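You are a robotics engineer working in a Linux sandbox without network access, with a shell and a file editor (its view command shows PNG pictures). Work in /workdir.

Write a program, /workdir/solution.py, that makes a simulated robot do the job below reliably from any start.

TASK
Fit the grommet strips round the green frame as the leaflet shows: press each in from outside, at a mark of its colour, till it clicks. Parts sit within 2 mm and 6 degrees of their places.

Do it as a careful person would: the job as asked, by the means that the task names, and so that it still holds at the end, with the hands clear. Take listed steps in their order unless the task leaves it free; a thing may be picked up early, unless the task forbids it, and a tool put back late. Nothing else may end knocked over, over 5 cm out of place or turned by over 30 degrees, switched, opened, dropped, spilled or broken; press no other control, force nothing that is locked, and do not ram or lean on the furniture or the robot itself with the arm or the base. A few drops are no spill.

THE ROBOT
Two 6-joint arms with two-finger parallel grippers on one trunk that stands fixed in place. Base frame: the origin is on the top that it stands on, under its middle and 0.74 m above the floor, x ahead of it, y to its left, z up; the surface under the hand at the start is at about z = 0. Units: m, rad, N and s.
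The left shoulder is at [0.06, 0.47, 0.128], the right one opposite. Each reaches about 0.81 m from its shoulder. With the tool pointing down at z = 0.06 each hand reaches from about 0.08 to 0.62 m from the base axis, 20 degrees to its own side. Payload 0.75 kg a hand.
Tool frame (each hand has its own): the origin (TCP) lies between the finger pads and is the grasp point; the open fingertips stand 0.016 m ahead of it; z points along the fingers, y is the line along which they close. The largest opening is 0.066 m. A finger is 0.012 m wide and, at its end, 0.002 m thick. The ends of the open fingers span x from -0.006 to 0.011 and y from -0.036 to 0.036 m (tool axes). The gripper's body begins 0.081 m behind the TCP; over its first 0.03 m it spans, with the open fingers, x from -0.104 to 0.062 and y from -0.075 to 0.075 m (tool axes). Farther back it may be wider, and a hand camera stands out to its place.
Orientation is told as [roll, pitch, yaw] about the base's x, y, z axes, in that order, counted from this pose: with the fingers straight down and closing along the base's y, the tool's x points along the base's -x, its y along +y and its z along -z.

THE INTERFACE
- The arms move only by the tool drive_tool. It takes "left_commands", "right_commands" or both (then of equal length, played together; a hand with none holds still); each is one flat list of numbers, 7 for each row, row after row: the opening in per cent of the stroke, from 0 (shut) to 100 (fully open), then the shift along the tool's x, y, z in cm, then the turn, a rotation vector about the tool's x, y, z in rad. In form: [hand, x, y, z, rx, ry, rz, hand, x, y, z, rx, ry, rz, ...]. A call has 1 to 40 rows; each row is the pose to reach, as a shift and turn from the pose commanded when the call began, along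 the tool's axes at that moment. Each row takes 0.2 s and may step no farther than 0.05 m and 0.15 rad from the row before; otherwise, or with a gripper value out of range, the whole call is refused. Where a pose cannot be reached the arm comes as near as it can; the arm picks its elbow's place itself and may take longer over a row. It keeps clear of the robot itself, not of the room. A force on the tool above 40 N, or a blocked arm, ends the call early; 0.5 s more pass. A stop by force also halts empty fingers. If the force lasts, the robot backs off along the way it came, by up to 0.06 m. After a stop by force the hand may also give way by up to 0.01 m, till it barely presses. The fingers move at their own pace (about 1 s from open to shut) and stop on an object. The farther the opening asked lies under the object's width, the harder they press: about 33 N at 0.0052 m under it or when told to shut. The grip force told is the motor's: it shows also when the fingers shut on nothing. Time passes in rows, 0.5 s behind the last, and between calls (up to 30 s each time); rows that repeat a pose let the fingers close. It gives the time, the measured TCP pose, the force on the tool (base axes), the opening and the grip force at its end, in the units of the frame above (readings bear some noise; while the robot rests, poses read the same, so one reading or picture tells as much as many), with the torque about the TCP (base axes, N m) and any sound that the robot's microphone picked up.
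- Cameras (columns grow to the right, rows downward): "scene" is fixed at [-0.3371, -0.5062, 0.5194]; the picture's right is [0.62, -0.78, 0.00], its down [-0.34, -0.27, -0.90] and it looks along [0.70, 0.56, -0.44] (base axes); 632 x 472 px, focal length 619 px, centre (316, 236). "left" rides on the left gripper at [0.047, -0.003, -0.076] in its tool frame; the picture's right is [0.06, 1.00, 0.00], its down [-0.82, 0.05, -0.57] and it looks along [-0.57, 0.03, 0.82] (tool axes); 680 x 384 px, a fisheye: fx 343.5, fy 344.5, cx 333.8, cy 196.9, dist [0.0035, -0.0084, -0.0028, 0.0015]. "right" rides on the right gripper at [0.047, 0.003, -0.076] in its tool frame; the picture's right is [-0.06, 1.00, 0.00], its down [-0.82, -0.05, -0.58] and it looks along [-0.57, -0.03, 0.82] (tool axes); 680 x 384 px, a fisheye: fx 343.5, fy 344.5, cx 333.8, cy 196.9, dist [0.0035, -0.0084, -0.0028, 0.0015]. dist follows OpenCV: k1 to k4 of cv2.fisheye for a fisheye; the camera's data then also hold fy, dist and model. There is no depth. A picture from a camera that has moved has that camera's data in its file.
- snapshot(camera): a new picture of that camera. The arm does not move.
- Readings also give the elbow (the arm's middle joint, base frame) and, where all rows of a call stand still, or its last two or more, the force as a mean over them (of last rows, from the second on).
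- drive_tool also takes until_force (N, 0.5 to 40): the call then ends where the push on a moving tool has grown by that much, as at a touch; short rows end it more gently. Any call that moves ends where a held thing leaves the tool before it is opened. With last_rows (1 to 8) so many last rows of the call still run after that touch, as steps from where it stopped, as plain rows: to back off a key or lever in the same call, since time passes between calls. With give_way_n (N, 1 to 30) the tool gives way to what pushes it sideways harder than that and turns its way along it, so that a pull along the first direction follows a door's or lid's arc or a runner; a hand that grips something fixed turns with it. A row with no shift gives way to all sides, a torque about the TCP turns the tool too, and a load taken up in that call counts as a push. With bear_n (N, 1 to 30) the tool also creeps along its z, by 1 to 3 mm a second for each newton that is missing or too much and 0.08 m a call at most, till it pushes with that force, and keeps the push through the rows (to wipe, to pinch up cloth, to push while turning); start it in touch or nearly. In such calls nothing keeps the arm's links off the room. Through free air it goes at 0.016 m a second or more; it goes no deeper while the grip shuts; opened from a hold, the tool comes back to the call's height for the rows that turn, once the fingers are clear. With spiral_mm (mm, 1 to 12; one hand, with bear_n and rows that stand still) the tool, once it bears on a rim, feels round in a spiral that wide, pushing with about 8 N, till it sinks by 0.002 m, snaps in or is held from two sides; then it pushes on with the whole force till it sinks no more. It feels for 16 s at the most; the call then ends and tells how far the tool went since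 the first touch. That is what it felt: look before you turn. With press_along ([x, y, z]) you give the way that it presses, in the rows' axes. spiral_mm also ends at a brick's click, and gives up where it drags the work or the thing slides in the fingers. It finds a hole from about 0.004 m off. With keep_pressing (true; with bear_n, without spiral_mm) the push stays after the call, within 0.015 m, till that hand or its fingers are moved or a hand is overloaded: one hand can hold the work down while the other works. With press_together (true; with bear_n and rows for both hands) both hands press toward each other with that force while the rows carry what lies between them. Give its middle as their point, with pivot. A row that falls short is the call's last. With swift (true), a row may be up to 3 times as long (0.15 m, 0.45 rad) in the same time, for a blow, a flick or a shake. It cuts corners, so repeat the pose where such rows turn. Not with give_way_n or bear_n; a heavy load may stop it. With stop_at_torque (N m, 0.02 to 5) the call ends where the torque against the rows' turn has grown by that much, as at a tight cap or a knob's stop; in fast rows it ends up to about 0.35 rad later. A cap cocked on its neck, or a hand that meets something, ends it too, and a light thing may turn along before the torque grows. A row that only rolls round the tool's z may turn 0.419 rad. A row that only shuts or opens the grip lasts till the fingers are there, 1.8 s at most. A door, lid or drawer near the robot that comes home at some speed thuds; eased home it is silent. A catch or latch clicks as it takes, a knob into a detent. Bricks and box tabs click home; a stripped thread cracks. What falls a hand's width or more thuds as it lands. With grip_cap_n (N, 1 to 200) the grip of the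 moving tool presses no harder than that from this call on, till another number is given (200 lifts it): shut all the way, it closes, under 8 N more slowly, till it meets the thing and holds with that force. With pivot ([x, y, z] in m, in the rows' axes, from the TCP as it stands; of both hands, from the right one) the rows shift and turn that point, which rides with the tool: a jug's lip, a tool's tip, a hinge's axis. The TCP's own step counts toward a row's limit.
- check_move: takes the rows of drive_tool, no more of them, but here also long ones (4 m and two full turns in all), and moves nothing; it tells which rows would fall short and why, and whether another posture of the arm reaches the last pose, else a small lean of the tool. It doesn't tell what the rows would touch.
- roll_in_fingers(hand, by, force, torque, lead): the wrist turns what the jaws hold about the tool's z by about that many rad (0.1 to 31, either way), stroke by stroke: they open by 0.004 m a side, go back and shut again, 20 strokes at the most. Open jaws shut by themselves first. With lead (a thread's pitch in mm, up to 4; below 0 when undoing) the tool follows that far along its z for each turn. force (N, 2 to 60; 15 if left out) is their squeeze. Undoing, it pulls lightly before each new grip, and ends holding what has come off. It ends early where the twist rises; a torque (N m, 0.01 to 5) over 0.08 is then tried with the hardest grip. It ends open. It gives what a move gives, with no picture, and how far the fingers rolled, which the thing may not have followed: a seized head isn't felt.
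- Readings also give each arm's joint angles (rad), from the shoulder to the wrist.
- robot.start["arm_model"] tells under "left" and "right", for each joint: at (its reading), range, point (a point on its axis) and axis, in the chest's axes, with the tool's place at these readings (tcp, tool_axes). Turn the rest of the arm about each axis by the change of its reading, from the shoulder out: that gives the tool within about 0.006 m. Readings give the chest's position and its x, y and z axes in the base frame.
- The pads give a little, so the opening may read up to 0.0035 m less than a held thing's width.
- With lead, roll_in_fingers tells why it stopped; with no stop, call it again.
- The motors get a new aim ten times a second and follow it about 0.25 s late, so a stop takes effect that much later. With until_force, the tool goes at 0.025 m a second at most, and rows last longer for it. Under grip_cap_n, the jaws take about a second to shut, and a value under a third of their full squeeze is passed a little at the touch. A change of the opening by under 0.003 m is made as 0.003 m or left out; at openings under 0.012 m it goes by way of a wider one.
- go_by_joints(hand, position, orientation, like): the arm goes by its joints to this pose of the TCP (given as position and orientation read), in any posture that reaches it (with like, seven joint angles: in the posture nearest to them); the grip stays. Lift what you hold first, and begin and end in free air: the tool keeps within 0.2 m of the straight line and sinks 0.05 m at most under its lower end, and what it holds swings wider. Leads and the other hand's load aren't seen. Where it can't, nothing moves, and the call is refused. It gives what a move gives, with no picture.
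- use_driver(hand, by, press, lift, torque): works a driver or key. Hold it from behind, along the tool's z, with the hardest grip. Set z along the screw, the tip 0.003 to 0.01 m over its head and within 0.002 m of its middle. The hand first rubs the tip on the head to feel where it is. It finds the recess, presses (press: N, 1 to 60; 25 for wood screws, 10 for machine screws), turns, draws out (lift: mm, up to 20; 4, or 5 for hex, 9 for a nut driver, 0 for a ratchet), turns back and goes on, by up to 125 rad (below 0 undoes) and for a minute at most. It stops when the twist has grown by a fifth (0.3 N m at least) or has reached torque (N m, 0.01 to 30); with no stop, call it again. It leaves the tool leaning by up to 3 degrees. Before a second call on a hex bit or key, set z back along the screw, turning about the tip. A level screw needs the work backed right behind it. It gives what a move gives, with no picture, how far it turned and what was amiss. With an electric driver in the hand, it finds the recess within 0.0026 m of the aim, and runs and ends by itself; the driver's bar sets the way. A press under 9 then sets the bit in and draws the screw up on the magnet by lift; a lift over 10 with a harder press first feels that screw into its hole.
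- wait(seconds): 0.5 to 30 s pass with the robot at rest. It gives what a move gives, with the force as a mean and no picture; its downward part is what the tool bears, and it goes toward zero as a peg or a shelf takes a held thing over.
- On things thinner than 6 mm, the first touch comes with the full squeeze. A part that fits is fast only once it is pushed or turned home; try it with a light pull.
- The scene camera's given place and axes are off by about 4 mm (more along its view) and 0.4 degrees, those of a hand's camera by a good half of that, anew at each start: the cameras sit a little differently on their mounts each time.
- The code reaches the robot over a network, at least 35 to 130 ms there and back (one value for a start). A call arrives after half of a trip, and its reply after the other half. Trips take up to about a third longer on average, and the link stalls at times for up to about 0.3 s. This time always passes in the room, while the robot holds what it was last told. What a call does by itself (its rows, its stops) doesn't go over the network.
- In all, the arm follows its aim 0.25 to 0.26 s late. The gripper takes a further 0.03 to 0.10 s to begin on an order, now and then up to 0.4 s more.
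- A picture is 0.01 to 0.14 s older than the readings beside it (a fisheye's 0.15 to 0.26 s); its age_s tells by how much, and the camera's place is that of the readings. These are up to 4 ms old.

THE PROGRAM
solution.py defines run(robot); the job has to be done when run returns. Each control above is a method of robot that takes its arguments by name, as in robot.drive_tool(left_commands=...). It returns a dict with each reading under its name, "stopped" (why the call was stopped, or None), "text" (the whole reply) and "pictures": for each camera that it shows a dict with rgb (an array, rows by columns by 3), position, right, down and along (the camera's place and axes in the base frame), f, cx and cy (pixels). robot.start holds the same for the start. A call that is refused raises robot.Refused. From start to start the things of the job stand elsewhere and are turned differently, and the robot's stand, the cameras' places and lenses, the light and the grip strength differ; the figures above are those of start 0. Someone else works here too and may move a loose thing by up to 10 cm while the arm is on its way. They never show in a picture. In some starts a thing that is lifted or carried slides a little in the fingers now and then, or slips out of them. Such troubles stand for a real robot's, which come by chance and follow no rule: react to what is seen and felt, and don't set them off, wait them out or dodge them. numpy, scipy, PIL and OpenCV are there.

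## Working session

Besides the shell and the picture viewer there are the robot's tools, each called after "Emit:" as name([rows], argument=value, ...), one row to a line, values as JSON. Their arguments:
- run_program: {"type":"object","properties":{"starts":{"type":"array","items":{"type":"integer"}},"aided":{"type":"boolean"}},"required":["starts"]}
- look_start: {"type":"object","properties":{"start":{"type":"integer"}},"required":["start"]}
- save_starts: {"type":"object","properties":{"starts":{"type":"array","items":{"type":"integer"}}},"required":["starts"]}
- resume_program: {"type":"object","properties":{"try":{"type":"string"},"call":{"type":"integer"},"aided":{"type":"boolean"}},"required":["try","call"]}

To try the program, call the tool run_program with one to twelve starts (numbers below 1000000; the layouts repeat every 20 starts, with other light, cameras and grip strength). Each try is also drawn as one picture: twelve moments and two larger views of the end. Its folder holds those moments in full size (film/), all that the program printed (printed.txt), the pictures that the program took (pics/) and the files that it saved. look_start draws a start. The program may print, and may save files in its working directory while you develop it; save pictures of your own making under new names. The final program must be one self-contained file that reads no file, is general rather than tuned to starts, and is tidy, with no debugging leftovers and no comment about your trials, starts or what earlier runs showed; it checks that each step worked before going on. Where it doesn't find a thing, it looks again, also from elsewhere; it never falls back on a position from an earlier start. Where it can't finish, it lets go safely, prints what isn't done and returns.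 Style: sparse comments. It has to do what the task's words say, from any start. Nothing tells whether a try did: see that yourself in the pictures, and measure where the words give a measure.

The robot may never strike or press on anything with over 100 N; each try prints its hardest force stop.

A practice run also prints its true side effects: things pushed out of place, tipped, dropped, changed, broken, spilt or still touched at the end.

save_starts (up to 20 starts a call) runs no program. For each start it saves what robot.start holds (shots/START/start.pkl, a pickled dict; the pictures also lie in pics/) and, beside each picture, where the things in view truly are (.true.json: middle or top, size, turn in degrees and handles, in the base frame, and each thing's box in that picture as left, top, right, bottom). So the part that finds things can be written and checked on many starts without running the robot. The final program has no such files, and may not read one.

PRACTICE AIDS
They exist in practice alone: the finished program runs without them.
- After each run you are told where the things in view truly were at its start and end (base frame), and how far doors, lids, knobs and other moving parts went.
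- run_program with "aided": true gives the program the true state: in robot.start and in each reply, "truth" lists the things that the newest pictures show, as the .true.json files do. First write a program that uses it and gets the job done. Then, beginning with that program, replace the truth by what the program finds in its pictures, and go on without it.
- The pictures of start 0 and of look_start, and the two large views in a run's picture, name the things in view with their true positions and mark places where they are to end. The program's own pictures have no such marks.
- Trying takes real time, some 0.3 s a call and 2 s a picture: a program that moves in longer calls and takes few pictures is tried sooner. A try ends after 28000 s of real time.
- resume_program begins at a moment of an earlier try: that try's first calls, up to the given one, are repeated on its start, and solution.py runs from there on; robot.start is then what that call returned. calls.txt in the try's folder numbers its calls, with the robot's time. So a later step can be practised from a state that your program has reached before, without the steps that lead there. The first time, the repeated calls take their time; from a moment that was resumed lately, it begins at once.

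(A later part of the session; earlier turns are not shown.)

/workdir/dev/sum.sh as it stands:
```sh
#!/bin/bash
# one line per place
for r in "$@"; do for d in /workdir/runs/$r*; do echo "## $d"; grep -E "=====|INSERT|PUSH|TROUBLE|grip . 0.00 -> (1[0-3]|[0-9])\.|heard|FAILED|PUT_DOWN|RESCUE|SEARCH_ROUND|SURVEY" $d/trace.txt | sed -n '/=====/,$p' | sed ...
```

```bash
cd /workdir; dev/sum.sh 035
```

```text
## /workdir/runs/035_start19

24 54 black 23 r Pinf @0.48 P2.44 @0.48 *snap w12.50
64 138 black 29 r P2.84 *snap w12.50
97 213 yellow 17.50 v SR RESCUE [the strip lies where no hand can take it] v l P1.95 @-0.04 *snap w11.50

## /workdir/runs/035_start4

22 47 black 23 SR RESCUE w13.00 SR v l P1.98 @0.52 *snap w12.50
98 217 black 29 RESCUE [stopped in row 6 (right hand): the force] r P1.30 *snap w12.80
140 313 yellow 17.50 v l P9.71 @0.24 P1.31 @0.22 *snap w11.70

## /workdir/runs/035_start6

22 54 black 23 v w0.00 v l [the strip has slid in the fingers] v v v w0.00 l [the strip has slid in the fingers] v [stopped in row 7 (left hand): the held t] w0.00 SR RESCUE [the strip lies where no hand can take it] v l P2.39 @0.56 w8.60 w8.60 SR [the strip h
382 899 black 29 r P1.64 *snap w12.60
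413 973 yellow 17.50 v l P0.43 @0.32 *snap w11.50

## /workdir/runs/035_start7

24 55 black 23 r P9.76 @0.30 P1.97 @0.33 *snap w12.40
59 131 black 29 r P9.28 P10.18 P9.89 P8.96 P1.73 *snap w12.40
121 248 yellow 17.50 v v l P10.81 P3.25 *snap w11.50
```

```bash
cd /workdir; ls; wc -l src/*.py; ls runs | tail -12
```

```text
dev
pics
runs
shots
solution.py
src
start0
tmp
  208 src/a_geometry.py
  393 src/b_vision.py
   68 src/c_chain.py
  288 src/d_arm.py
  625 src/e_job.py
  116 src/z_debug.py
 1698 total
031_start0
032_start0
033_start1
033_start6
034_start19
034_start4
034_start6
034_start7
035_start19
035_start4
035_start6
035_start7
```

```bash
cd /workdir; cat src/e_job.py
```

```text
# ---------------------------------------------------------------- grips

def lattice(*axes):
    return np.array(list(itertools.product(*axes)), float)


# Points on the closed fingers, and on the gripper's rail, the block before it and the camera behind it.
FINGERS = np.array([(x, side * (2 + 0.45 * h), -h) for h in np.arange(0, 97, 8.0) for side in (1, -1)
                    for x in np.linspace(-5 - 0.37 * h, 5 + 0.21 * h, 4)])
BODY = np.vstack([lattice(np.linspace(-42, 36, 7), np.linspace(-75, 75, 13), (-97, -127)),
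                  lattice(np.linspace(-107, -54, 5), np.linspace(-28, 28, 5), (-100, -150)),
                  lattice((35, 48, 61), (-20, -7, 7, 20), (-86, -115))])


def racket_distance(points):
    """Least distance of points, in the frame's axes, from its head, its shaft and the vise."""
    x, y, z = points.T
    return min(RING.distance(points).min() - 5, np.where(y > 120, np.hypot(x, z) - 5, 99).min(),
               np.max([np.abs(x) - 50, np.abs(y - 220) - 40, z - 15], 0).min())


def grip_in_strip(kind, lean):
    """The fingertips on an upright strip's ends, so far back that they stay off the frame."""
    R = downward(0, lean)
    z = -2.6 + 2 * TIP_HALF_WIDTH * max(0.0, np.sin(-lean))
    corner = np.array([SHAPE[kind].sag - 1.0 - (HALF_HEIGHT - z) * np.tan(FRONT_SLOPE + lean), 0, z])
    return pose(corner + TIP_HALF_WIDTH * R[:, 0], R)


def attitude(strip):
    """Heading of the strip, and how far its pegs point below that."""
    ahead = unit(np.cross(strip[:3, 1], Z))
    return angle_about(Z, X, ahead), np.arctan2(-strip[2, 0], strip[:3, 0] @ ahead)


def both_ways_up(strip):
    return sorted((strip, strip @ pose(R=turned(0, 0, np.pi))), key=lambda T: abs(attitude(T)[1]))


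def underside(strip, kind):
    return apply(strip, SHAPE[kind].corners)[:, 2].min()


def fingertip_corners(tip):
    return apply(tip, np.outer([-1, 1], X) * TIP_HALF_WIDTH)


def low_corner_at(point, R):
    """The hand's pose with the lower corner of its fingertips at the point."""
    return pose(point + TIP_HALF_WIDTH * R[:, 0] * (1 if R[2, 0] > 0 else -1), R)


def grip_on(strip, kind, lean):
    """The hand's pose on a resting strip; the lean is counted from the strip's own upright."""
    floor = underside(strip, kind)
    if abs(attitude(strip)[1]) >= 0.7:
        middle = apply(strip, X * (SHAPE[kind].sag - THICKNESS / 2))
        return low_corner_at(np.r_[middle[:2], floor + 0.5], strip[:3, :3] @ downward(0, lean))
    tip = strip @ grip_in_strip(kind, lean)
    return shifted(tip, Z * max(0.0, floor + 2.0 - fingertip_corners(tip)[:, 2].min()))


def pinch_in_seat(kind, R, height):
    """The fingers astride frame and strip, with a corner between two pegs, whose tips stand out."""
    toward_high_corner = np.sign(R[1, 0]) * (1 if R[2, 0] > 0 else -1)
    return low_corner_at(np.array([1.2, -toward_high_corner * (1.3 + kind % 2 * PITCH / 2), height]), R)


def lean_of(held):
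    """The hand's lean against a strip, from the strip's pose in the hand."""
    return np.arctan2(-held[2, 0], -held[2, 2])


def finger_lead(held, kind):
    """How far the fingers' front edges stand ahead of the strip's inner face, at its top."""
    corner = fingertip_corners(inverse(held))[0]
    slope = np.tan(FRONT_SLOPE + np.clip(lean_of(held), -1, 1))
    return corner[0] + (HALF_HEIGHT - corner[2]) * slope - SHAPE[kind].sag


def well_held(held, kind, leeway=0.0):
    return (fingertip_corners(inverse(held))[:, 2].min() < 1.5 + leeway and lean_of(held) > -0.33 - 0.1 * leeway
            and -2.7 - leeway < finger_lead(held, kind) < 0.7 + leeway)


# ---------------------------------------------------------------- the job

class Strip:
    """A loose strip; the higher its rank, the surer it is there and the sooner it is taken."""

    def __init__(self, kind, where, rank):
        self.kind, self.pose, self.rank = kind, where, rank
        self.span = 2 * HALF_LENGTH[kind]

    def points(self):
        return apply(self.pose, SHAPE[self.kind].corners)


class Job:
    LEANS = (-0.15, -0.25, -0.05, 0.05, 0.15, 0.22, 0.29, 0.36, 0.43, 0.5, 0.57)
    NUDGES = ((0, 0), (0, 0), (0, 0.7), (0, -0.7), (0, 1.4), (0, -1.4), (0.7, 0), (-0.7, 0))

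    def __init__(self, robot):
        self.belief = Belief()
        self.left, self.right = self.arms = [Arm(robot, side, self.belief) for side in ("left", "right")]
        self.loose, self.board, self.entered = [], [], []
        self.knows_frame = False
        self.leaflet_foot = 165.0  # how far it stands at least behind the frame's middle

    def use(self, arm):
        for other in self.arms:
            if other is not arm:
                other.park()

    def seat(self, k):
        return self.belief.frame() @ RING.seat(k)

    # Room round the hand.

    def room(self, tip, opening, fingers=True):
        """Distance from the frame, its vise, the leaflet behind it, the robot's stand and the table."""
        spread_out = FINGERS + np.outer(np.sign(FINGERS[:, 1]), Y) * opening / 2
        body = apply(tip, BODY)
        world = np.vstack([body, apply(tip, spread_out)]) if fingers else body
        local = apply(inverse(self.belief.frame()), world)
        x, y, _ = local.T
        return min(racket_distance(local),
                   np.maximum(self.leaflet_foot + 0.45 * world[:, 2] - x, -300 - y).min(),
                   np.hypot(world[:, 0], world[:, 1]).min() - 55,
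                   body[:, 2].min() - 15)

    def can_descend(self, arm, tip, opening, margin=6):
        heights = np.arange(0, Arm.TRAVEL_HEIGHT - tip[2, 3], 16)
        return (all(arm.solve(shifted(tip, Z * h), margin / 75) is not None for h in heights[[0, -1]])
                and all(self.room(shifted(tip, Z * h), opening) > margin for h in heights))

    def crowded(self, strip, tip, opening):
        """Whether the fingers would meet another loose strip."""
        others = [other.points() for other in self.loose if other is not strip]
        x, y, z = apply(inverse(tip), np.vstack(others + [np.zeros((0, 3))])).T
        return ((np.abs(x) < 7 - 0.37 * z) & (np.abs(y) < opening / 2 + 5 - 0.45 * z)).any()

    # Looking.

    def look(self, arm, need_frame=False):
        """Takes a picture and learns from it what it shows of the frame and of a held strip."""
        picture, camera = arm.picture()
        if arm.load:
            self.see_held(arm, picture)
        if not self.see_frame(arm, picture, camera, need_frame) and need_frame:
            self.knows_frame = False
            raise Trouble("the frame is not seen where it was")
        return picture, camera()

    def see_frame(self, arm, picture, camera, insist):
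        def view(state):
            return inverse(camera(state)) @ self.belief.frame(state)

        guess = view(self.belief.state)
        hidden = np.zeros_like(picture.fingers)
        for kind, k in self.entered:
            picture.draw_strip(hidden, guess @ RING.seat(k) @ pose(-X), kind)
        if arm.load:
            picture.draw_strip(hidden, arm.tip_in_camera @ arm.held, arm.load.kind)
        hidden = cv2.dilate(hidden, np.ones((7, 7))) | picture.fingers
        if frame_edges(picture, hidden, guess, 2)[4].sum() < (10 if insist else 70):
            return False
        slope = self.belief.slope(view)
        for slack in (0, 4) if insist else (0,):
            fit = frame_fit(picture, hidden, guess, slope @ self.belief.loosened(slack) @ slope.T, slack > 0)
            if fit and (fit.share > 0.8 or slack or not insist):
                self.belief.loosen_frame(slack)
                self.belief.absorb(view, slope, fit)
                return True
        return False

    def see_held(self, arm, picture):
        view, guess = StripView(picture, arm.load.kind, held=True), arm.tip_in_camera @ arm.gripped
        fit = view.fit(guess, spread(1.0, 0.5, 1.0, 0.015, 0.04, 0.015))
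        if fit.share < 0.7:
            seeds = [guess @ pose(R=turned(0, pitch)) for pitch in np.arange(-0.6, 0.61, 0.15)]
            fits = view.search(seeds, 22, lambda T: spread(1.5, 0.5, 1.5, 0.015, 0.08, 0.015))
            slid = max(fits, key=lambda r: r[0] + 0.35 * r[1].share)[1]
            if slid.share > fit.share + 0.15:
                fit, arm.gripped = slid, inverse(arm.tip_in_camera) @ slid.pose
        if fit.share < 0.4:
            raise Trouble("the strip is not seen between the fingers")
        arm.held = inverse(arm.tip_in_camera) @ fit.pose

    def see_strips(self, picture, camera, kinds, least=SURE):
        to_frame, found = inverse(self.belief.frame()), []
        for kind in kinds:
            for place in strip_blobs(picture, camera, kind):
                sight = camera[:3, 3] + np.outer(np.linspace(0, 1, 60), place - camera[:3, 3])
                if racket_distance(apply(to_frame, sight)) > 3:
                    where, likeness = resting_strip(picture, camera, kind, place, np.arange(24) * np.pi / 12, 5)
                    if likeness > least and self.on_open_table(where[:3, 3]):
                        found.append(Strip(kind, where, likeness))
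        return found

    def on_open_table(self, place):
        x, y, _ = apply(inverse(self.belief.frame()), place)
        return x < 200 and np.hypot(*place[:2]) > 45 and not (abs(x) < 45 and 180 < y < 260)

    def note(self, strips):
        for strip in strips:
            self.loose = [other for other in self.loose if other.kind != strip.kind
                          or np.linalg.norm((other.pose - strip.pose)[:2, 3]) > 16] + [strip]

    def view_from(self, arm, x, y, z, yaw):
        self.use(arm)
        arm.travel(pose([x, y, z], downward(yaw)))

    def find_frame(self):
        views = [(self.left, 320, 110, 0), (self.left, 260, 200, -0.5), (self.right, 320, -90, 0.8),
                 (self.left, 400, 200, -0.5), (self.right, 340, -250, 0)]
        for arm, x, y, yaw in views:
            arm.opening = STROKE
            self.view_from(arm, x, y, 235, yaw)
            picture, camera = arm.picture()
            frame = search_frame(picture, camera())
            if frame is not None:
                self.belief.place_frame(frame)
                self.knows_frame = self.see_frame(arm, picture, camera, True)
                if self.knows_frame:
                    return
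        raise Trouble("the frame was not found")

    def learn_arm(self, arm, places):
        """Looks at the frame from over these places, so that the arm's errors become known."""
        self.use(arm)
        seen = 0
        for k, height in places:
            seat = self.seat(k)
            arm.travel(seat @ pose([-10, 0, height], downward(0, -0.15)))
            picture, camera = arm.picture()
            seen += self.see_frame(arm, picture, camera, False)
        if seen < 2 or not arm.knows_fingertips:
            raise Trouble(f"the {arm.side} camera does not make out the frame and the fingers")

    def survey(self, kinds, enough, least=SURE):
        """Looks the table over, view by view, until enough strips are known."""
        left, right = self.arms
        views = [(right, 250, -230, 0), (right, 370, -230, 0), (right, 190, -90, 0.3), (right, 350, -70, 0.3),
                 (right, 300, -90, 1.6), (right, 190, -250, -0.5), (right, 330, -380, 0), (right, 470, -300, 0),
                 (left, 290, 110, -0.3), (left, 390, 130, -0.3), (left, 170, 120, -0.3), (left, 330, 230, -1.6),
                 (left, 220, 200, -1.6), (left, 400, 260, -0.8), (left, 220, 260, 0.3), (left, 330, 130, 1.2)]
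        for arm, x, y, yaw in views:
            self.view_from(arm, x, y, 150, yaw)
            self.note(self.see_strips(*self.look(arm), kinds, least))
            if sum(strip.kind in kinds for strip in self.loose) >= enough:
                return

    # Planning.

    def insertion_fits(self, arm, held, k, spare):
        poses = [self.seat(k) @ pose([x, 0, z]) @ inverse(held) for x, z in ((-26, 26), (-26, 0), (0, 0))]
        return all(arm.solve(T, spare) is not None and self.room(T, 0, False) > 0 for T in poses)

    def ways_to_insert(self, kind, k):
        """Arms and leans that serve this place, the best first."""
        for spare in (0.12, 0.06):
            ways = [(arm, lean) for arm in self.arms for lean in self.LEANS
                    if self.insertion_fits(arm, inverse(grip_in_strip(kind, lean)), k, spare)]
            if ways:
                return sorted(ways, key=lambda way: abs(way[1] + 0.15) + 0.35 * (way[0] is self.left))
        raise Trouble("no arm reaches the place")

    def plan_grip(self, strip, ways):
        """An arm, the strip's way up and a lean to take it by its ends: one of the ways if it can be."""
        turns = [T for T in both_ways_up(strip.pose) if abs(attitude(T)[1]) < 2.1]
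        direct = [(arm, turns[0], lean) for arm, lean in ways if abs(lean + attitude(turns[0])[1]) < 0.7]
        others = [(arm, T, lean - attitude(T)[1]) for arm in self.arms[::-1] for T in turns
                  for lean in np.arange(-0.75, 0.56, 0.1)]
        for arm, T, lean in direct + sorted(others, key=lambda other: abs(other[2] + 0.15)):
            tip = grip_on(T, strip.kind, lean)
            if self.can_descend(arm, tip, strip.span + 14) and not self.crowded(strip, tip, strip.span + 14):
                return arm, T, lean
        return None

    def plan_rescue(self, strip):
        """The arm, pose and opening with the most room to take the strip anyhow, along the fingers."""
        points = strip.points()
        middle = np.r_[(points.max(0) + points.min(0))[:2] / 2, points[:, 2].min() + 1.5]
        options = []
        for yaw, lean in itertools.product(np.arange(16) * np.pi / 8, (0, -0.3, 0.3, -0.55, 0.55, -0.75, 0.7)):
            R = downward(yaw, lean)
            tip = shifted(low_corner_at(middle, R), -R[:, 0] * [1, 1, 0] * 2.5 * np.sign(R[2, 0] - 1e-9))
            opening = np.ptp(points @ R[:, 1]) + 14
            room = min(self.room(tip @ pose(-Z * back), opening) for back in range(0, 71, 14))
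            merit = min(room, 10) - 3 * abs(lean) - 6 * self.crowded(strip, tip, opening) - opening / 20
            options += [(merit, arm, tip, opening) for arm in self.arms if room > 0]
        for _, arm, tip, opening in sorted(options, key=lambda option: -option[0]):
            if arm.solve(tip, 0.08) is not None and self.can_descend(arm, tip @ pose(-Z * 70), opening, 3):
                return arm, tip, opening
        raise Trouble("the strip lies where no hand can take it")

    def free_spots(self):
        """Places on the bare table that both arms reach, the roomiest first."""
        spots = np.array([(x, y, 0.0) for x in range(110, 470, 18) for y in range(-160, 160, 18)])
        local = apply(inverse(self.belief.frame()), spots)
        taken = np.array(self.board + [strip.pose[:3, 3] for strip in self.loose] + [np.zeros(3)])
        free = np.min([np.hypot(*local.T[:2]) - 120, np.hypot(*spots.T[:2]) - 110, 100 - local[:, 0],
                       np.linalg.norm(spots[:, None] - taken, axis=2).min(1) - 35]
                      + [2 * (600 - np.hypot(*(spots - arm.chain.shoulder).T[:2])) for arm in self.arms], 0)
        return [spots[i] for i in np.argsort(-free) if free[i] > 12]

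    def plan_relay(self, arm, ways):
        """A pose on the bare table where this arm can leave its strip and the inserting arm take it."""
        kind, opening = arm.load.kind, arm.load.span + 14
        pitch = np.clip(lean_of(arm.held), -0.62, 0.5) - lean_of(arm.held)
        choices = []
        for spot, yaw in itertools.product(self.free_spots(), sorted(np.arange(-6, 6) * np.pi / 6, key=abs)):
            down = pose(spot, turned(yaw, pitch))
            choices.append((shifted(down, -Z * underside(down, kind)), pose(spot + Z * HALF_HEIGHT, turned(yaw))))
        demands = [*itertools.product((14, 9), ways[:3]), *itertools.product((7,), ways + [(arm, -0.15)])]
        for margin, (taker, lean) in demands:
            for down, upright in choices:
                if (self.can_descend(taker, grip_on(upright, kind, lean), opening, margin)
                        and self.can_descend(arm, down @ inverse(arm.held), opening, margin)):
                    return down, upright
        raise Trouble("there is no free spot to put the strip down")

    def plan_pinch(self, kind, k):
        ways = [(abs(abs(lean) - 0.4) + 0.06 * (lean > 0) + 0.25 * arm.parked, arm, yaw, lean) for arm in self.arms
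                for yaw in (np.pi / 2, -np.pi / 2) for lean in np.arange(-0.5, 0.51, 0.1)]
        for _, arm, yaw, lean in sorted(ways, key=lambda way: way[0]):
            poses = [self.seat(k) @ pinch_in_seat(kind, downward(yaw, lean), z) for z in (-2, 26)]
            if all(arm.solve(T, 0.1) is not None and self.room(T, 0, False) > 5 for T in poses):
                return arm, downward(yaw, lean), 3.4 - 4.5 * abs(lean)
        raise Trouble("no arm reaches over the strip")

    # Handling.

    def spot_again(self, arm, strip):
        """The strip's pose from a new picture, or None if it does not lie about as expected."""
        headings = attitude(strip.pose)[0] + np.array([-0.15, 0, 0.15])
        where, likeness = resting_strip(*self.look(arm), strip.kind, strip.pose[:3, 3], headings, 42)
        return where if likeness > (SURE + DOUBTFUL) / 2 else None

    def search_round(self, arm, kind, place):
        """Looks down on the table round a place where a strip has gone missing."""
        known = [strip.pose[:2, 3] for strip in self.loose if strip.kind == kind]
        for yaw, back in ((0, 0), (0, 70), (0, -70), (1.5, 0), (-1.5, 0)):
            heading = yaw + angle_about(Z, X, place - arm.chain.shoulder)
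            self.view_from(arm, *(place - turned(heading) @ X * (20 + back))[:2], 135, heading)
            found = [strip for strip in self.see_strips(*self.look(arm), [kind])
                     if all(np.linalg.norm(strip.pose[:2, 3] - other) > 16 for other in known)]
            self.note(found)
            for strip in found:
                strip.rank += 0.5
            if found:
                return

    def pick(self, strip, ways):
        """Takes the strip by its ends, unless it turns out to lie otherwise than planned."""
        plan = self.plan_grip(strip, ways) if strip.rank > SURE else None
        if plan is None:
            return self.rescue(strip)
        arm, strip.pose, lean = plan
        self.use(arm)

        def grip(up):
            return shifted(grip_on(strip.pose, strip.kind, lean), Z * up)

        arm.opening = strip.span + 14
        arm.travel(grip(30))
        approach = Approach(arm, grip(15), grip(0))
        approach.come(grip(18))
        planned = strip.pose
        for _ in range(3):
            where = self.spot_again(arm, strip)
            if where is None:
                self.loose.remove(strip)
                return self.search_round(arm, strip.kind, strip.pose[:3, 3])
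            strip.pose = where
            if np.linalg.norm(to_vector(inverse(planned) @ where) / [14, 14, 14, 0.25, 0.25, 0.25]) > 1:
                return
            near = approach.miss(grip(15)) < 5
            approach.settle(grip(15), 1.0)
            if near:
                break
        approach.land(grip(0))
        arm.grip(0)
        if not arm.grips(strip):
            arm.grip(strip.span + 14)
            return
        self.loose.remove(strip)
        held = inverse(arm.tip()) @ strip.pose
        arm.load = strip
        arm.held = arm.gripped = pose(held[:3, 3] * [1, 0, 1], downward(0, lean_of(held)).T)
        arm.lift(strip.pose[2, 3] + 25)
        self.look(arm)

    def rescue(self, strip):
        """Takes a strip that lies awkwardly anyhow, and moves it to the bare table."""
        self.loose.remove(strip)
        arm, tip, opening = self.plan_rescue(strip)
        floor = underside(strip.pose, strip.kind)
        self.use(arm)
        arm.opening = opening
        arm.travel(tip @ pose(-Z * 70))
        arm.follow([arm.near(tip @ pose(-Z * back)) for back in (50, 32)])
        approach = Approach(arm, tip @ pose(-Z * 18), tip)
        approach.settle(tip @ pose(-Z * 20), 1.5)
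        where = self.spot_again(arm, strip)
        moved = np.zeros(3) if where is None else (where - strip.pose)[:3, 3]
        tip = shifted(tip, moved * (np.linalg.norm(moved) < 14))
        approach.settle(tip @ pose(-Z * 18), 1.5)
        approach.advance(tip)
        arm.grip(0)
        arm.follow([arm.near(tip @ pose(-Z * back)) for back in (15, 30, 50, 70)], step=12.0)
        place = strip.pose[:3, 3]
        if arm.width() > 1.5:
            lean = np.arcsin(tip[2, 0])
            place, tip = self.plan_drop(arm, lean, tip[2, 3] - floor - moved[2])
            arm.travel(shifted(tip, Z * 25))
            approach = Approach(arm, shifted(tip, Z * 12), tip)
            approach.come(shifted(tip, Z * 16))
            approach.advance(tip)
        arm.grip(opening)
        self.search_round(arm, strip.kind, place)

    def plan_drop(self, arm, lean, height):
        for spot, yaw in itertools.product(self.free_spots(), sorted(np.arange(-6, 6) * np.pi / 6, key=abs)):
            tip = pose(spot + Z * height, downward(yaw, lean))
            if self.can_descend(arm, tip, 50):
                return spot, tip
        raise Trouble("there is no free spot to put the strip down")

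    def put_down(self, arm, ways):
        strip = arm.load
        down, upright = self.plan_relay(arm, ways)
        arm.travel(shifted(down @ inverse(arm.held), Z * 28))
        with contextlib.suppress(Trouble):
            self.look(arm)
        tip = down @ inverse(arm.held)
        approach = Approach(arm, shifted(tip, Z * 12), tip)
        approach.come(shifted(tip, Z * 18))
        approach.advance(shifted(tip, Z * -2.0))
        arm.load, strip.pose, strip.rank = None, upright, 2.0
        self.note([strip])
        arm.grip(strip.span + 14)
        arm.lift(40)

    def fetch(self, kind, k):
        """Gets a strip into a hand, held so that it can go in at the place; gives that arm."""
        ways = self.ways_to_insert(kind, k)
        for _ in range(10):
            arm = next((arm for arm in self.arms if arm.load), None)
            if arm is None:
                for least in (SURE, DOUBTFUL):
                    if not any(strip.kind == kind for strip in self.loose):
                        self.survey([kind], 1, least)
                strips = [strip for strip in self.loose if strip.kind == kind]
                if not strips:
                    raise Missing(f"no loose {COLOUR[kind]} strip was found")
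                self.pick(max(strips, key=lambda strip: strip.rank), ways)
            elif arm.load.kind == kind and well_held(arm.held, kind) and self.insertion_fits(arm, arm.held, k, 0.04):
                return arm
            else:
                self.put_down(arm, ways)
        raise Trouble("the strip could not be taken in a good grip")

    def insert(self, arm, k):
        """Slides the pegs into their holes and lets go."""
        kind = arm.load.kind
        pegs = SHAPE[kind].tips.mean(0)

        def in_line():
            return (self.seat(k) @ inverse(arm.held))[:3, :3]

        def hand(x, y=0.0, z=0.0):
            return pose(apply(self.seat(k), pegs + [x, y, z]) - axes @ apply(arm.held, pegs), axes)

        self.left.clicked = self.right.clicked = False
        axes, eye = in_line(), inverse(arm.tip_in_camera @ arm.held)[:3, 3]
        arm.travel(hand(22 + 34 * eye[0] / eye[2], 0, 34))
        self.look(arm, True)
        axes = in_line()
        arm.follow([arm.near(hand(-24, 0, 26)), arm.reach(hand(-26))])
        approach = Approach(arm, hand(-13), hand(-2))
        approach.come(hand(-18))
        for nudge in self.NUDGES:
            for _ in range(4):
                aimed = hand(-13, *nudge)
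                approach.come(aimed)
                self.look(arm, True)
                if not well_held(arm.held, kind, 1.0):
                    raise Trouble("the strip has slid in the fingers")
                tips = apply(arm.held, SHAPE[kind].tips)
                if (np.abs(rotation_vector(axes.T @ in_line())) > [0.015, 0.04, 0.025]).any():
                    axes = in_line()
                elif approach.miss(hand(-13, *nudge), tips) < 1.0 and approach.miss(aimed, tips) < 1.2:
                    break
            if self.push_in(approach, lambda x: hand(x, *nudge)) < 3.3:
                opening, arm.load = arm.load.span + 8, None
                self.entered.append((kind, k))
                arm.grip(opening)
                here, out = arm.tip(), -self.seat(k)[:3, 0]
                arm.follow([arm.near(shifted(here, out * a + Z * b)) for a, b in ((6, 3), (12, 22))], step=8.0)
                return
            approach.come(hand(-16))
        raise Trouble("the pegs did not find their holes")

    def push_in(self, approach, hand):
        """Pushes lightly, so as not to shift the jig, and gives the gap that is left."""
        gap = approach.advance(hand(-6)) + 6
        if approach.miss(hand(-gap)) > 2.5:
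            return np.inf
        for rise in (0, 0.7, -0.7):
            if 7.2 < gap < 9.6:
                gap = approach.press(hand(-7), 5, rise) + 7
        if gap < 7.2:
            gap = approach.press(hand(-0.5), 2) + 0.5
            for rise in (0, -0.5, 0.5):
                if gap > 2.6:
                    gap = approach.press(hand(-1), 5, rise) + 1
        approach.press(hand(-gap), 0)
        self.belief.loosen_frame(0.4)
        return gap

    def press_home(self, kind, k):
        """Squeezes the strip against the frame from outside until it clicks."""
        arm, R, height = self.plan_pinch(kind, k)
        self.use(arm)

        def hand(z):
            return self.seat(k) @ pinch_in_seat(kind, R, z)

        arm.opening, empty = 32, 0
        arm.travel(hand(26), FRAME_HEIGHT + 30 if np.hypot(*(arm.tip() - hand(0))[:2, 3]) < 45 else Arm.TRAVEL_HEIGHT)
        for _ in range(6):
            if self.left.clicked or self.right.clicked:
                return
            approach = Approach(arm, hand(14), hand(0))
            approach.come(hand(17))
            self.look(arm, True)
            approach.settle(hand(15), 1.0)
            approach.land(hand(height))
            arm.grip(0)
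            width = arm.width()
            arm.grip(32)
            self.belief.loosen_frame(0.7)
            arm.lift(FRAME_HEIGHT + 24)
            # A wide grip has borne on the pegs' tips, a narrow one has slipped off or found no strip.
            height += 0.8 if width > 12 else -1.5
            empty += width < 9.3
            if empty == 2 and not arm.clicked:
                self.entered.remove((kind, k))
                self.search_round(arm, kind, self.seat(k)[:3, 3])
                raise Trouble("the strip has fallen out of its holes")
        if not arm.clicked:
            raise Trouble("the strip did not click")

    def clear_hands(self, ways):
        """Backs off, puts down what is held, and looks for a strip that has left the fingers."""
        for arm in self.arms:
            here = arm.tip()
            local = apply(inverse(self.belief.frame()), here[None, :3, 3])
            if RING.distance(local)[0] < 22 and arm.load:
                arm.follow([arm.near(shifted(here, -(here @ arm.held)[:3, 0] * 16))], step=6.0)
            elif not arm.load and arm.opening == 0:
                arm.grip(max(arm.width() + 12, 32))
            if local[0, 2] < -20 and racket_distance(local * [1, 1, 0]) < 30:
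                arm.follow([arm.near(here @ pose(-Z * back)) for back in (20, 45, 70)], step=12.0)
            arm.lift(Arm.TRAVEL_HEIGHT)
            if arm.load:
                arm.grip(0)
                if arm.width() > 1.5:
                    self.put_down(arm, ways)
                else:
                    kind, arm.load, arm.opening = arm.load.kind, None, STROKE
                    self.search_round(arm, kind, here[:3, 3])

    def fit_strip(self, kind, k):
        for _ in range(8):
            try:
                if not self.knows_frame:
                    self.find_frame()
                if (kind, k) not in self.entered:
                    self.insert(self.fetch(kind, k), k)
                self.press_home(kind, k)
                return True
            except Trouble as trouble:
                print(f"The {COLOUR[kind]} strip for hole {k}: {trouble}.")
                if isinstance(trouble, Missing):
                    return False
            for _ in range(3):
                with contextlib.suppress(Trouble):
                    self.clear_hands(self.ways_to_insert(kind, k))
                    break
        return False

    def prepare(self):
        self.find_frame()
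        self.learn_arm(self.left, ((-17.5, 110), (-23, 60), (-4, 60), (12.5, 60)))
        self.learn_arm(self.right, ((-29, 110), (35, 60), (-23, 60)))
        self.survey(list(COLOUR), len(RING.mark_arcs))
        self.board = [strip.pose[:3, 3] for strip in self.loose]
        for place in self.board:
            self.leaflet_foot = max(self.leaflet_foot, apply(inverse(self.belief.frame()), place)[0] + 35)

    def finish(self):
        with contextlib.suppress(Trouble):
            self.clear_hands([])
        for arm in self.arms:
            with contextlib.suppress(Trouble):
                arm.park()


def run(robot):
    job, done = Job(robot), []
    for _ in range(3):
        try:
            job.prepare()
        except Trouble as trouble:
            print(f"Getting ready: {trouble}.")
        else:
            done = [place for place in PLACES if job.fit_strip(*place)]
            break
    job.finish()
    for kind, k in PLACES:
        if (kind, k) not in done:
            print(f"Not done: the {COLOUR[kind]} strip at hole {k}.")
```

```bash
cd /workdir; cat src/d_arm.py src/c_chain.py
```

```text
# ---------------------------------------------------------------- the arms

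class Belief:
    """Kalman filter on where the frame is and on how each arm differs from its readings."""

    OFFSET, LOCAL, SAG, MOUNT = slice(0, 6), slice(6, 12), slice(12, 14), slice(14, 17)
    LOCAL_SIGMA = np.array([1.2, 1.5, 2.0, 4.0, 4.0, 4.0]) * 1e-3
    FRAME = slice(34, 37)

    def __init__(self):
        arm = np.r_[0.015, 0.02, 0.025, 0.045, 0.045, 0.045, self.LOCAL_SIGMA, 0.002, 0.002, 1.5, 1.5, 2.5]
        self.state = np.zeros(37)
        self.covariance = spread(*arm, *arm, 0, 0, 0)

    def frame(self, state=None):
        x, y, yaw = (self.state if state is None else state)[self.FRAME]
        return pose([x, y, FRAME_HEIGHT], turned(yaw))

    def place_frame(self, T):
        self.state[self.FRAME] = T[0, 3], T[1, 3], angle_about(Z, X, T[:3, 0])
        self.covariance[self.FRAME] = self.covariance[:, self.FRAME] = 0
        self.loosen_frame(30)

    def loosened(self, mm):
        return self.covariance + linalg.block_diag(np.zeros((34, 34)), spread(mm, mm, mm / 250))

    def loosen_frame(self, mm):
        self.covariance = self.loosened(mm)

    def forget_local(self, first, moved):
        """The part of an arm's error that the model leaves out fades as the arm moves on."""
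        keep = 0.97 * np.exp(-np.linalg.norm(moved * [4, 4, 3, 1, 1, 0.7]))
        rows = np.arange(first + self.LOCAL.start, first + self.LOCAL.stop)
        self.state[rows] *= keep
        self.covariance[rows] *= keep
        self.covariance[:, rows] *= keep
        self.covariance[rows, rows] += (1 - keep ** 2) * self.LOCAL_SIGMA ** 2

    def slope(self, view):
        back = inverse(view(self.state))
        return np.array([to_vector(back @ view(self.state + d)) / 1e-4 for d in np.eye(37) * 1e-4]).T

    def absorb(self, view, slope, fit):
        cross = self.covariance @ slope.T
        prior = slope @ cross
        for _ in range(3):
            self.state = self.state + cross @ np.linalg.solve(prior, to_vector(inverse(view(self.state)) @ fit.pose))
        self.covariance -= cross @ np.linalg.solve(np.eye(6) + fit.information @ prior, fit.information) @ cross.T
        self.covariance = (self.covariance + self.covariance.T) / 2


class Arm:
    """One arm. Goals are true poses of the point midway between the fingertips, in tool axes."""

    TRAVEL_HEIGHT = FRAME_HEIGHT + 45
    TIP = pose([3, 0, 16])
    STIFFNESS = np.array([75, 280, 220, 75, 100, 20]) * 1e3  # of the joints, in N mm for each rad

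    def __init__(self, robot, side, belief):
        self.robot, self.side, self.belief = robot, side, belief
        self.first = 0 if side == "left" else 17
        self.chain = Chain(robot.start, side)
        self.reply = robot.start
        self.aim = self.read_tool()
        self.opening = STROKE
        picture = Picture(robot.start["pictures"][side])
        self.read_mount = inverse(self.aim) @ picture.read_pose
        self.tip_in_camera = inverse(self.read_mount) @ self.TIP
        self.knows_fingertips = False
        self.find_fingertips(picture)
        self.last_looked = self.joints()
        self.load, self.gripped, self.held = None, None, None
        self.parked = False
        self.clicked = False

    def read_tool(self):
        roll, pitch, yaw = self.reply[self.side + "_orientation"]
        return pose(np.array(self.reply[self.side + "_position"]) * 1000, downward(yaw, pitch, roll))

    def joints(self):
        return self.chain.inverse(self.read_tool())

    def width(self):
        return self.reply[self.side + "_gripper_width"] * 1000

    def errors(self, moments, state=None):
        """What has to be added to the joints' readings, and the fingertips' pose on the tool."""
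        own = (self.belief.state if state is None else state)[self.first:self.first + 17]
        change = own[Belief.OFFSET] + own[Belief.LOCAL]
        change[1:3] += own[Belief.SAG] * (moments - [7.0, 3.8])
        return change, shifted(self.TIP, own[Belief.MOUNT])

    def tip(self, q=None, moments=None, state=None):
        q = self.joints() if q is None else q
        change, tip = self.errors(self.chain.moments(q) if moments is None else moments, state)
        return self.chain.forward(q + change) @ tip

    def readings_for(self, goal):
        true = self.chain.inverse(goal @ inverse(self.errors(np.zeros(2))[1]))
        q = true - self.errors(self.chain.moments(true))[0]
        return wrap(true - self.errors(self.chain.moments(q))[0]), true[2]

    def solve(self, goal, spare=0.0):
        """Joint readings that put the fingertips at the goal, or None if no angle is left to spare."""
        q, elbow = self.readings_for(goal)
        to_stops = min((q - self.chain.limits[:, 0]).min(), (self.chain.limits[:, 1] - q).min()) - 0.03
        to_straight = min(q[2], elbow + 0.08) - self.chain.straight - 0.26
        return q if min(2 * to_stops, to_straight, 1.57 - abs(q[3]), q[4] - 0.18) > spare else None

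    def reach(self, goal):
        q = self.solve(goal)
        if q is None:
            raise Trouble(f"the {self.side} arm cannot reach its goal")
        return q

    def near(self, goal, leeway=8):
        """For a point on the way, which may move toward the shoulder."""
        inward = unit((self.chain.shoulder - goal[:3, 3]) * [1, 1, 0])
        for distance in np.arange(0, leeway + 1, 4):
            q = self.solve(shifted(goal, inward * distance))
            if q is not None:
                return q
        q = np.clip(self.readings_for(goal)[0], *(self.chain.limits + [0.03, -0.03]).T)
        q[2] = max(q[2], self.chain.straight + 0.2)
        return q

    def play(self, q):
        """How far each joint trails its command for friction."""
        return np.array([4.0, 1.7 * self.chain.moments(q)[0], 5.0, 2.0, 1.2, 4.0]) * 1e-3

    def drive(self, aims, step=30.0, hold=1):
        """Commands the joints through these aims, with at most `step` to a row."""
        q, poses = self.chain.inverse(self.aim), []
        for aim in aims:
            move = to_vector(inverse(self.chain.forward(q)) @ self.chain.forward(aim))
            rows = int(max(np.linalg.norm(move[:3]) / step, np.linalg.norm(move[3:]) / 0.125,
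                           np.abs(aim - q).max() / 0.125)) + 1
            poses += [self.chain.forward(q + (aim - q) * (i + 1) / rows) for i in range(rows)]
            q = aim
        self.parked = False
        self.send(poses + poses[-1:] * hold)

    def send(self, poses):
        while poses:
            rows = []
            while poses and len(rows) < 7 * 40:
                move = to_vector(inverse(self.aim) @ poses[0])
                if np.linalg.norm(move[3:]) > 2.6:
                    break
                rows += [self.opening / STROKE * 100, *move[:3] / 10, *move[3:]]
                last = poses.pop(0)
            try:
                self.reply = self.robot.drive_tool(**{self.side + "_commands": [float(v) for v in rows]})
            except self.robot.Refused as refusal:
                raise Trouble(f"a move was refused ({refusal})") from refusal
            self.aim = self.read_tool() if "out of reach" in self.reply["text"] else last
            self.clicked |= any(word in str(self.reply.get("heard")) for word in ("snap", "click"))
            if self.reply["stopped"]:
                self.aim = self.read_tool()
                raise Trouble(self.reply["stopped"])

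    def grip(self, opening):
        self.opening = opening
        self.send([self.aim] * 5)

    def grips(self, strip):
        """Whether the opening fits the strip's length; the pads give a little."""
        return abs(self.width() + 1 - strip.span) < 2.5

    def follow(self, path, trim=0.0, step=30.0):
        """Moves the joints through the path, taking up their play at every turn."""
        q, sides, aims = self.joints(), np.zeros(6), []
        for goal in path:
            ahead = np.where(np.abs(goal - q) > 1e-3, np.sign(goal - q), sides)
            if (ahead != sides).any():
                aims.append(q + ahead * self.play(q) + trim)
            aims.append(goal + ahead * self.play(goal) + trim)
            q, sides = goal, ahead
        self.drive(aims, step)

    def vertical(self, T, heights):
        """Joint path over the pose; above the frame it may give way toward the shoulder."""
        return [self.near(shifted(T, Z * (z - T[2, 3])), 200 if z > FRAME_HEIGHT + 30 else 8) for z in heights]

    def lift(self, height):
        here = self.tip()
        if here[2, 3] < height - 3:
            self.follow(self.vertical(here, steps(here[2, 3], height)))

    def travel(self, goal, height=TRAVEL_HEIGHT):
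        """Up, across and down."""
        here = self.tip()
        start, end = max(height, here[2, 3]), max(height, goal[2, 3])
        up = self.vertical(here, steps(here[2, 3], start))
        down = self.vertical(goal, np.r_[end, steps(end, goal[2, 3])])
        a, b = self.tip(up[-1])[:3, 3], self.tip(down[0])[:3, 3]
        across = []
        for part in steps(0, 1, 1 / (1 + max(np.linalg.norm(b - a) / 60, np.abs(down[0] - up[-1]).max() / 0.5)))[:-1]:
            q = up[-1] + (down[0] - up[-1]) * part
            straight = self.solve(pose(a + (b - a) * part, self.tip(q)[:3, :3]))
            across.append(straight if straight is not None and np.abs(straight - q).max() < 0.8 else q)
        self.follow(up + across + down)

    def park(self):
        if not self.parked:
            inward = -np.sign(self.chain.shoulder[1])
            self.travel(pose(self.chain.shoulder * [1, 1, 0] + [230, 150 * inward, 190], downward(0.3 * inward)))
            self.parked = True

    def picture(self):
        """A new picture, and the camera's true pose as a function of the belief's state."""
        picture = Picture(self.robot.snapshot(camera=self.side)["pictures"][self.side])
        if not self.knows_fingertips and self.opening == STROKE:
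            self.find_fingertips(picture)
        picture.mask_fingers(self.tip_in_camera, self.width())
        q = self.chain.inverse(picture.read_pose @ inverse(self.read_mount))
        self.belief.forget_local(self.first, q - self.last_looked)
        self.last_looked, moments = q, self.chain.moments(q)
        return picture, lambda state=None: self.tip(q, moments, state) @ inverse(self.tip_in_camera)

    def find_fingertips(self, picture):
        fit = Fit(picture, self.tip_in_camera, spread(3, 3, 3, 0.005, 0.005, 0.005),
                  lambda T, reach: finger_edges(picture, T, reach), (22, 12, 6, 3, 2))
        if fit.share > 0.8:
            self.tip_in_camera, self.knows_fingertips = fit.pose, True


def steps(start, end, size=25.0):
    return np.linspace(start, end, int(abs(end - start) / size) + 2)[1:]


class Approach:
    """Keeps the joints on one side of their play along a short way, and learns how far they fall short."""

    def __init__(self, arm, start, end):
        self.arm, self.way = arm, unit((end - start)[:3, 3])
        q = arm.reach(end)
        run = (q - arm.near(start)) * 10 / np.linalg.norm((end - start)[:3, 3])
        self.sides = np.where(run < 0, -1.0, 1.0)
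        self.run = self.sides * np.maximum(np.abs(run), arm.play(q) + 0.003)
        self.trim, self.passes = np.zeros(6), 0

    def learn(self, q, gain):
        self.trim = self.trim + gain * np.clip(q - self.arm.joints(), -0.03, 0.03)

    def come(self, goal):
        """Backs off and comes to the goal again."""
        q = self.arm.reach(goal)
        self.arm.follow([q - self.run, q], self.trim, step=6.0)
        self.learn(q, (1.0, 0.7, 0.45, 0.35)[min(self.passes, 3)])
        self.passes += 1

    def miss(self, goal, points=np.zeros((1, 3))):
        """How far these points of the hand are off the line of approach; along it counts a quarter."""
        off = apply(self.arm.tip(), points) - apply(goal, points)
        return np.linalg.norm(off - 0.75 * np.outer(off @ self.way, self.way), axis=1).max()

    def settle(self, goal, tolerance):
        for _ in range(4):
            if self.passes and self.miss(goal) < tolerance:
                break
            self.come(goal)

    def advance(self, goal):
        """Goes on to the goal; gives the distance that is left."""
        q = self.arm.reach(goal)
        self.arm.drive([q + self.sides * self.arm.play(q) + self.trim], step=4.0)
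        return (goal - self.arm.tip())[:3, 3] @ self.way

    def press(self, goal, force, rise=0.0):
        """Leans on toward the goal with this force along the way, and works up or down by `rise`."""
        arm, raised = self.arm, shifted(goal, Z * rise)
        q = arm.reach(raised)
        sides = np.sign(q - arm.reach(shifted(goal, -self.way * 0.7))) if rise else self.sides
        bent = arm.chain.levers(q, goal[:3, 3]) @ self.way * force / arm.STIFFNESS
        arm.drive([q + sides * arm.play(q) + self.trim + bent], step=4.0, hold=2)
        return (goal - arm.tip())[:3, 3] @ self.way

    def land(self, goal):
        """Goes on to the goal, and comes again while the fingertips are off it."""
        self.advance(goal)
        self.learn(self.arm.reach(goal), 0.5)
        for _ in range(4):
            if (np.abs(apply(inverse(goal), self.arm.tip()[:3, 3])) < [0.9, 2.0, 1.1]).all():
                return
            self.come(goal)


# ---------------------------------------------------------------- kinematics

class Chain:
    """Waist, shoulder, elbow and a wrist whose three axes meet."""

    joints = [0, 1, 3, 4, 5, 6]

    def __init__(self, start, side):
        model = start["arm_model"][side]
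        chest = pose(np.array(start["chest position"]) * 1000, orthonormal(start["chest axes"]))
        self.home = np.array(model["at"])[self.joints]
        self.limits = np.array(model["range"])[self.joints]
        self.points = apply(chest, np.array(model["point"])[self.joints] * 1000)
        self.axes = unit(np.array(model["axis"])[self.joints]) @ chest[:3, :3].T
        self.tool = chest @ pose(np.array(model["tcp"]) * 1000, orthonormal(model["tool_axes"]))
        self.shoulder, self.elbow, self.wrist = self.points[[1, 2, 4]]
        self.wrist_in_tool = apply(inverse(self.tool), self.wrist)
        self.straight = self.home[2] - angle_about(self.axes[2], self.elbow - self.shoulder, self.wrist - self.elbow)

    def links(self, q):
        T, links = np.eye(4), []
        for axis, point, angle in zip(self.axes, self.points, q - self.home):
            R = rotation(axis * angle)
            T = T @ pose(point - R @ point, R)
            links.append(T)
        return links

    def forward(self, q):
        return self.links(q)[-1] @ self.tool

    def inverse(self, T):
        return self.closed_form(T @ inverse(self.forward(self.closed_form(T))) @ T)

    def closed_form(self, T):
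        a, change = self.axes, np.zeros(6)
        wrist = apply(T, self.wrist_in_tool) - self.shoulder
        upper, fore = self.elbow - self.shoulder, self.wrist - self.elbow
        change[0] = angle_about(a[0], upper + fore, wrist)
        bend = angle_about(a[2], upper, fore)
        cos = (wrist @ wrist - upper @ upper - fore @ fore) / (2 * np.linalg.norm(upper) * np.linalg.norm(fore))
        change[2] = np.sign(bend) * np.arccos(np.clip(cos, -1, 1)) - bend
        waist, elbow = rotation(a[0] * change[0]), rotation(a[2] * change[2])
        change[1] = angle_about(a[1], upper + elbow @ fore, waist.T @ wrist)
        R = (waist @ rotation(a[1] * change[1]) @ elbow).T @ T[:3, :3] @ self.tool[:3, :3].T
        bend = angle_about(a[4], a[3], a[5])
        change[4] = np.sign(bend) * np.arccos(np.clip(a[3] @ R @ a[5], -1, 1)) - bend
        pitch = rotation(a[4] * change[4])
        change[3] = angle_about(a[3], pitch @ a[5], R @ a[5])
        change[5] = angle_about(a[5], a[4], (rotation(a[3] * change[3]) @ pitch).T @ R @ a[4])
        return wrap(self.home + change)

    def levers(self, q, point):
        """How far the point moves for a turn of each joint."""
        links = self.links(q)
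        return np.array([np.cross(T[:3, :3] @ axis, point - apply(T, centre))
                         for T, axis, centre in zip(links, self.axes, self.points)])

    def moments(self, q):
        """The weight's moment about shoulder and elbow, roughly, in N m."""
        links = self.links(q)
        centres = [apply(links[1], (self.shoulder + self.elbow) / 2), apply(links[2], (self.elbow + self.wrist) / 2),
                   apply(links[5] @ self.tool, -130 * Z)]
        out = np.cross(links[0][:3, :3] @ self.axes[1], Z)
        upper, fore, hand = np.array(centres) @ out
        shoulder, elbow = self.shoulder @ out, apply(links[1], self.elbow) @ out
        return 0.0098 * np.abs([0.8 * upper + 0.7 * fore + hand - 2.5 * shoulder, 0.7 * fore + hand - 1.7 * elbow])
```

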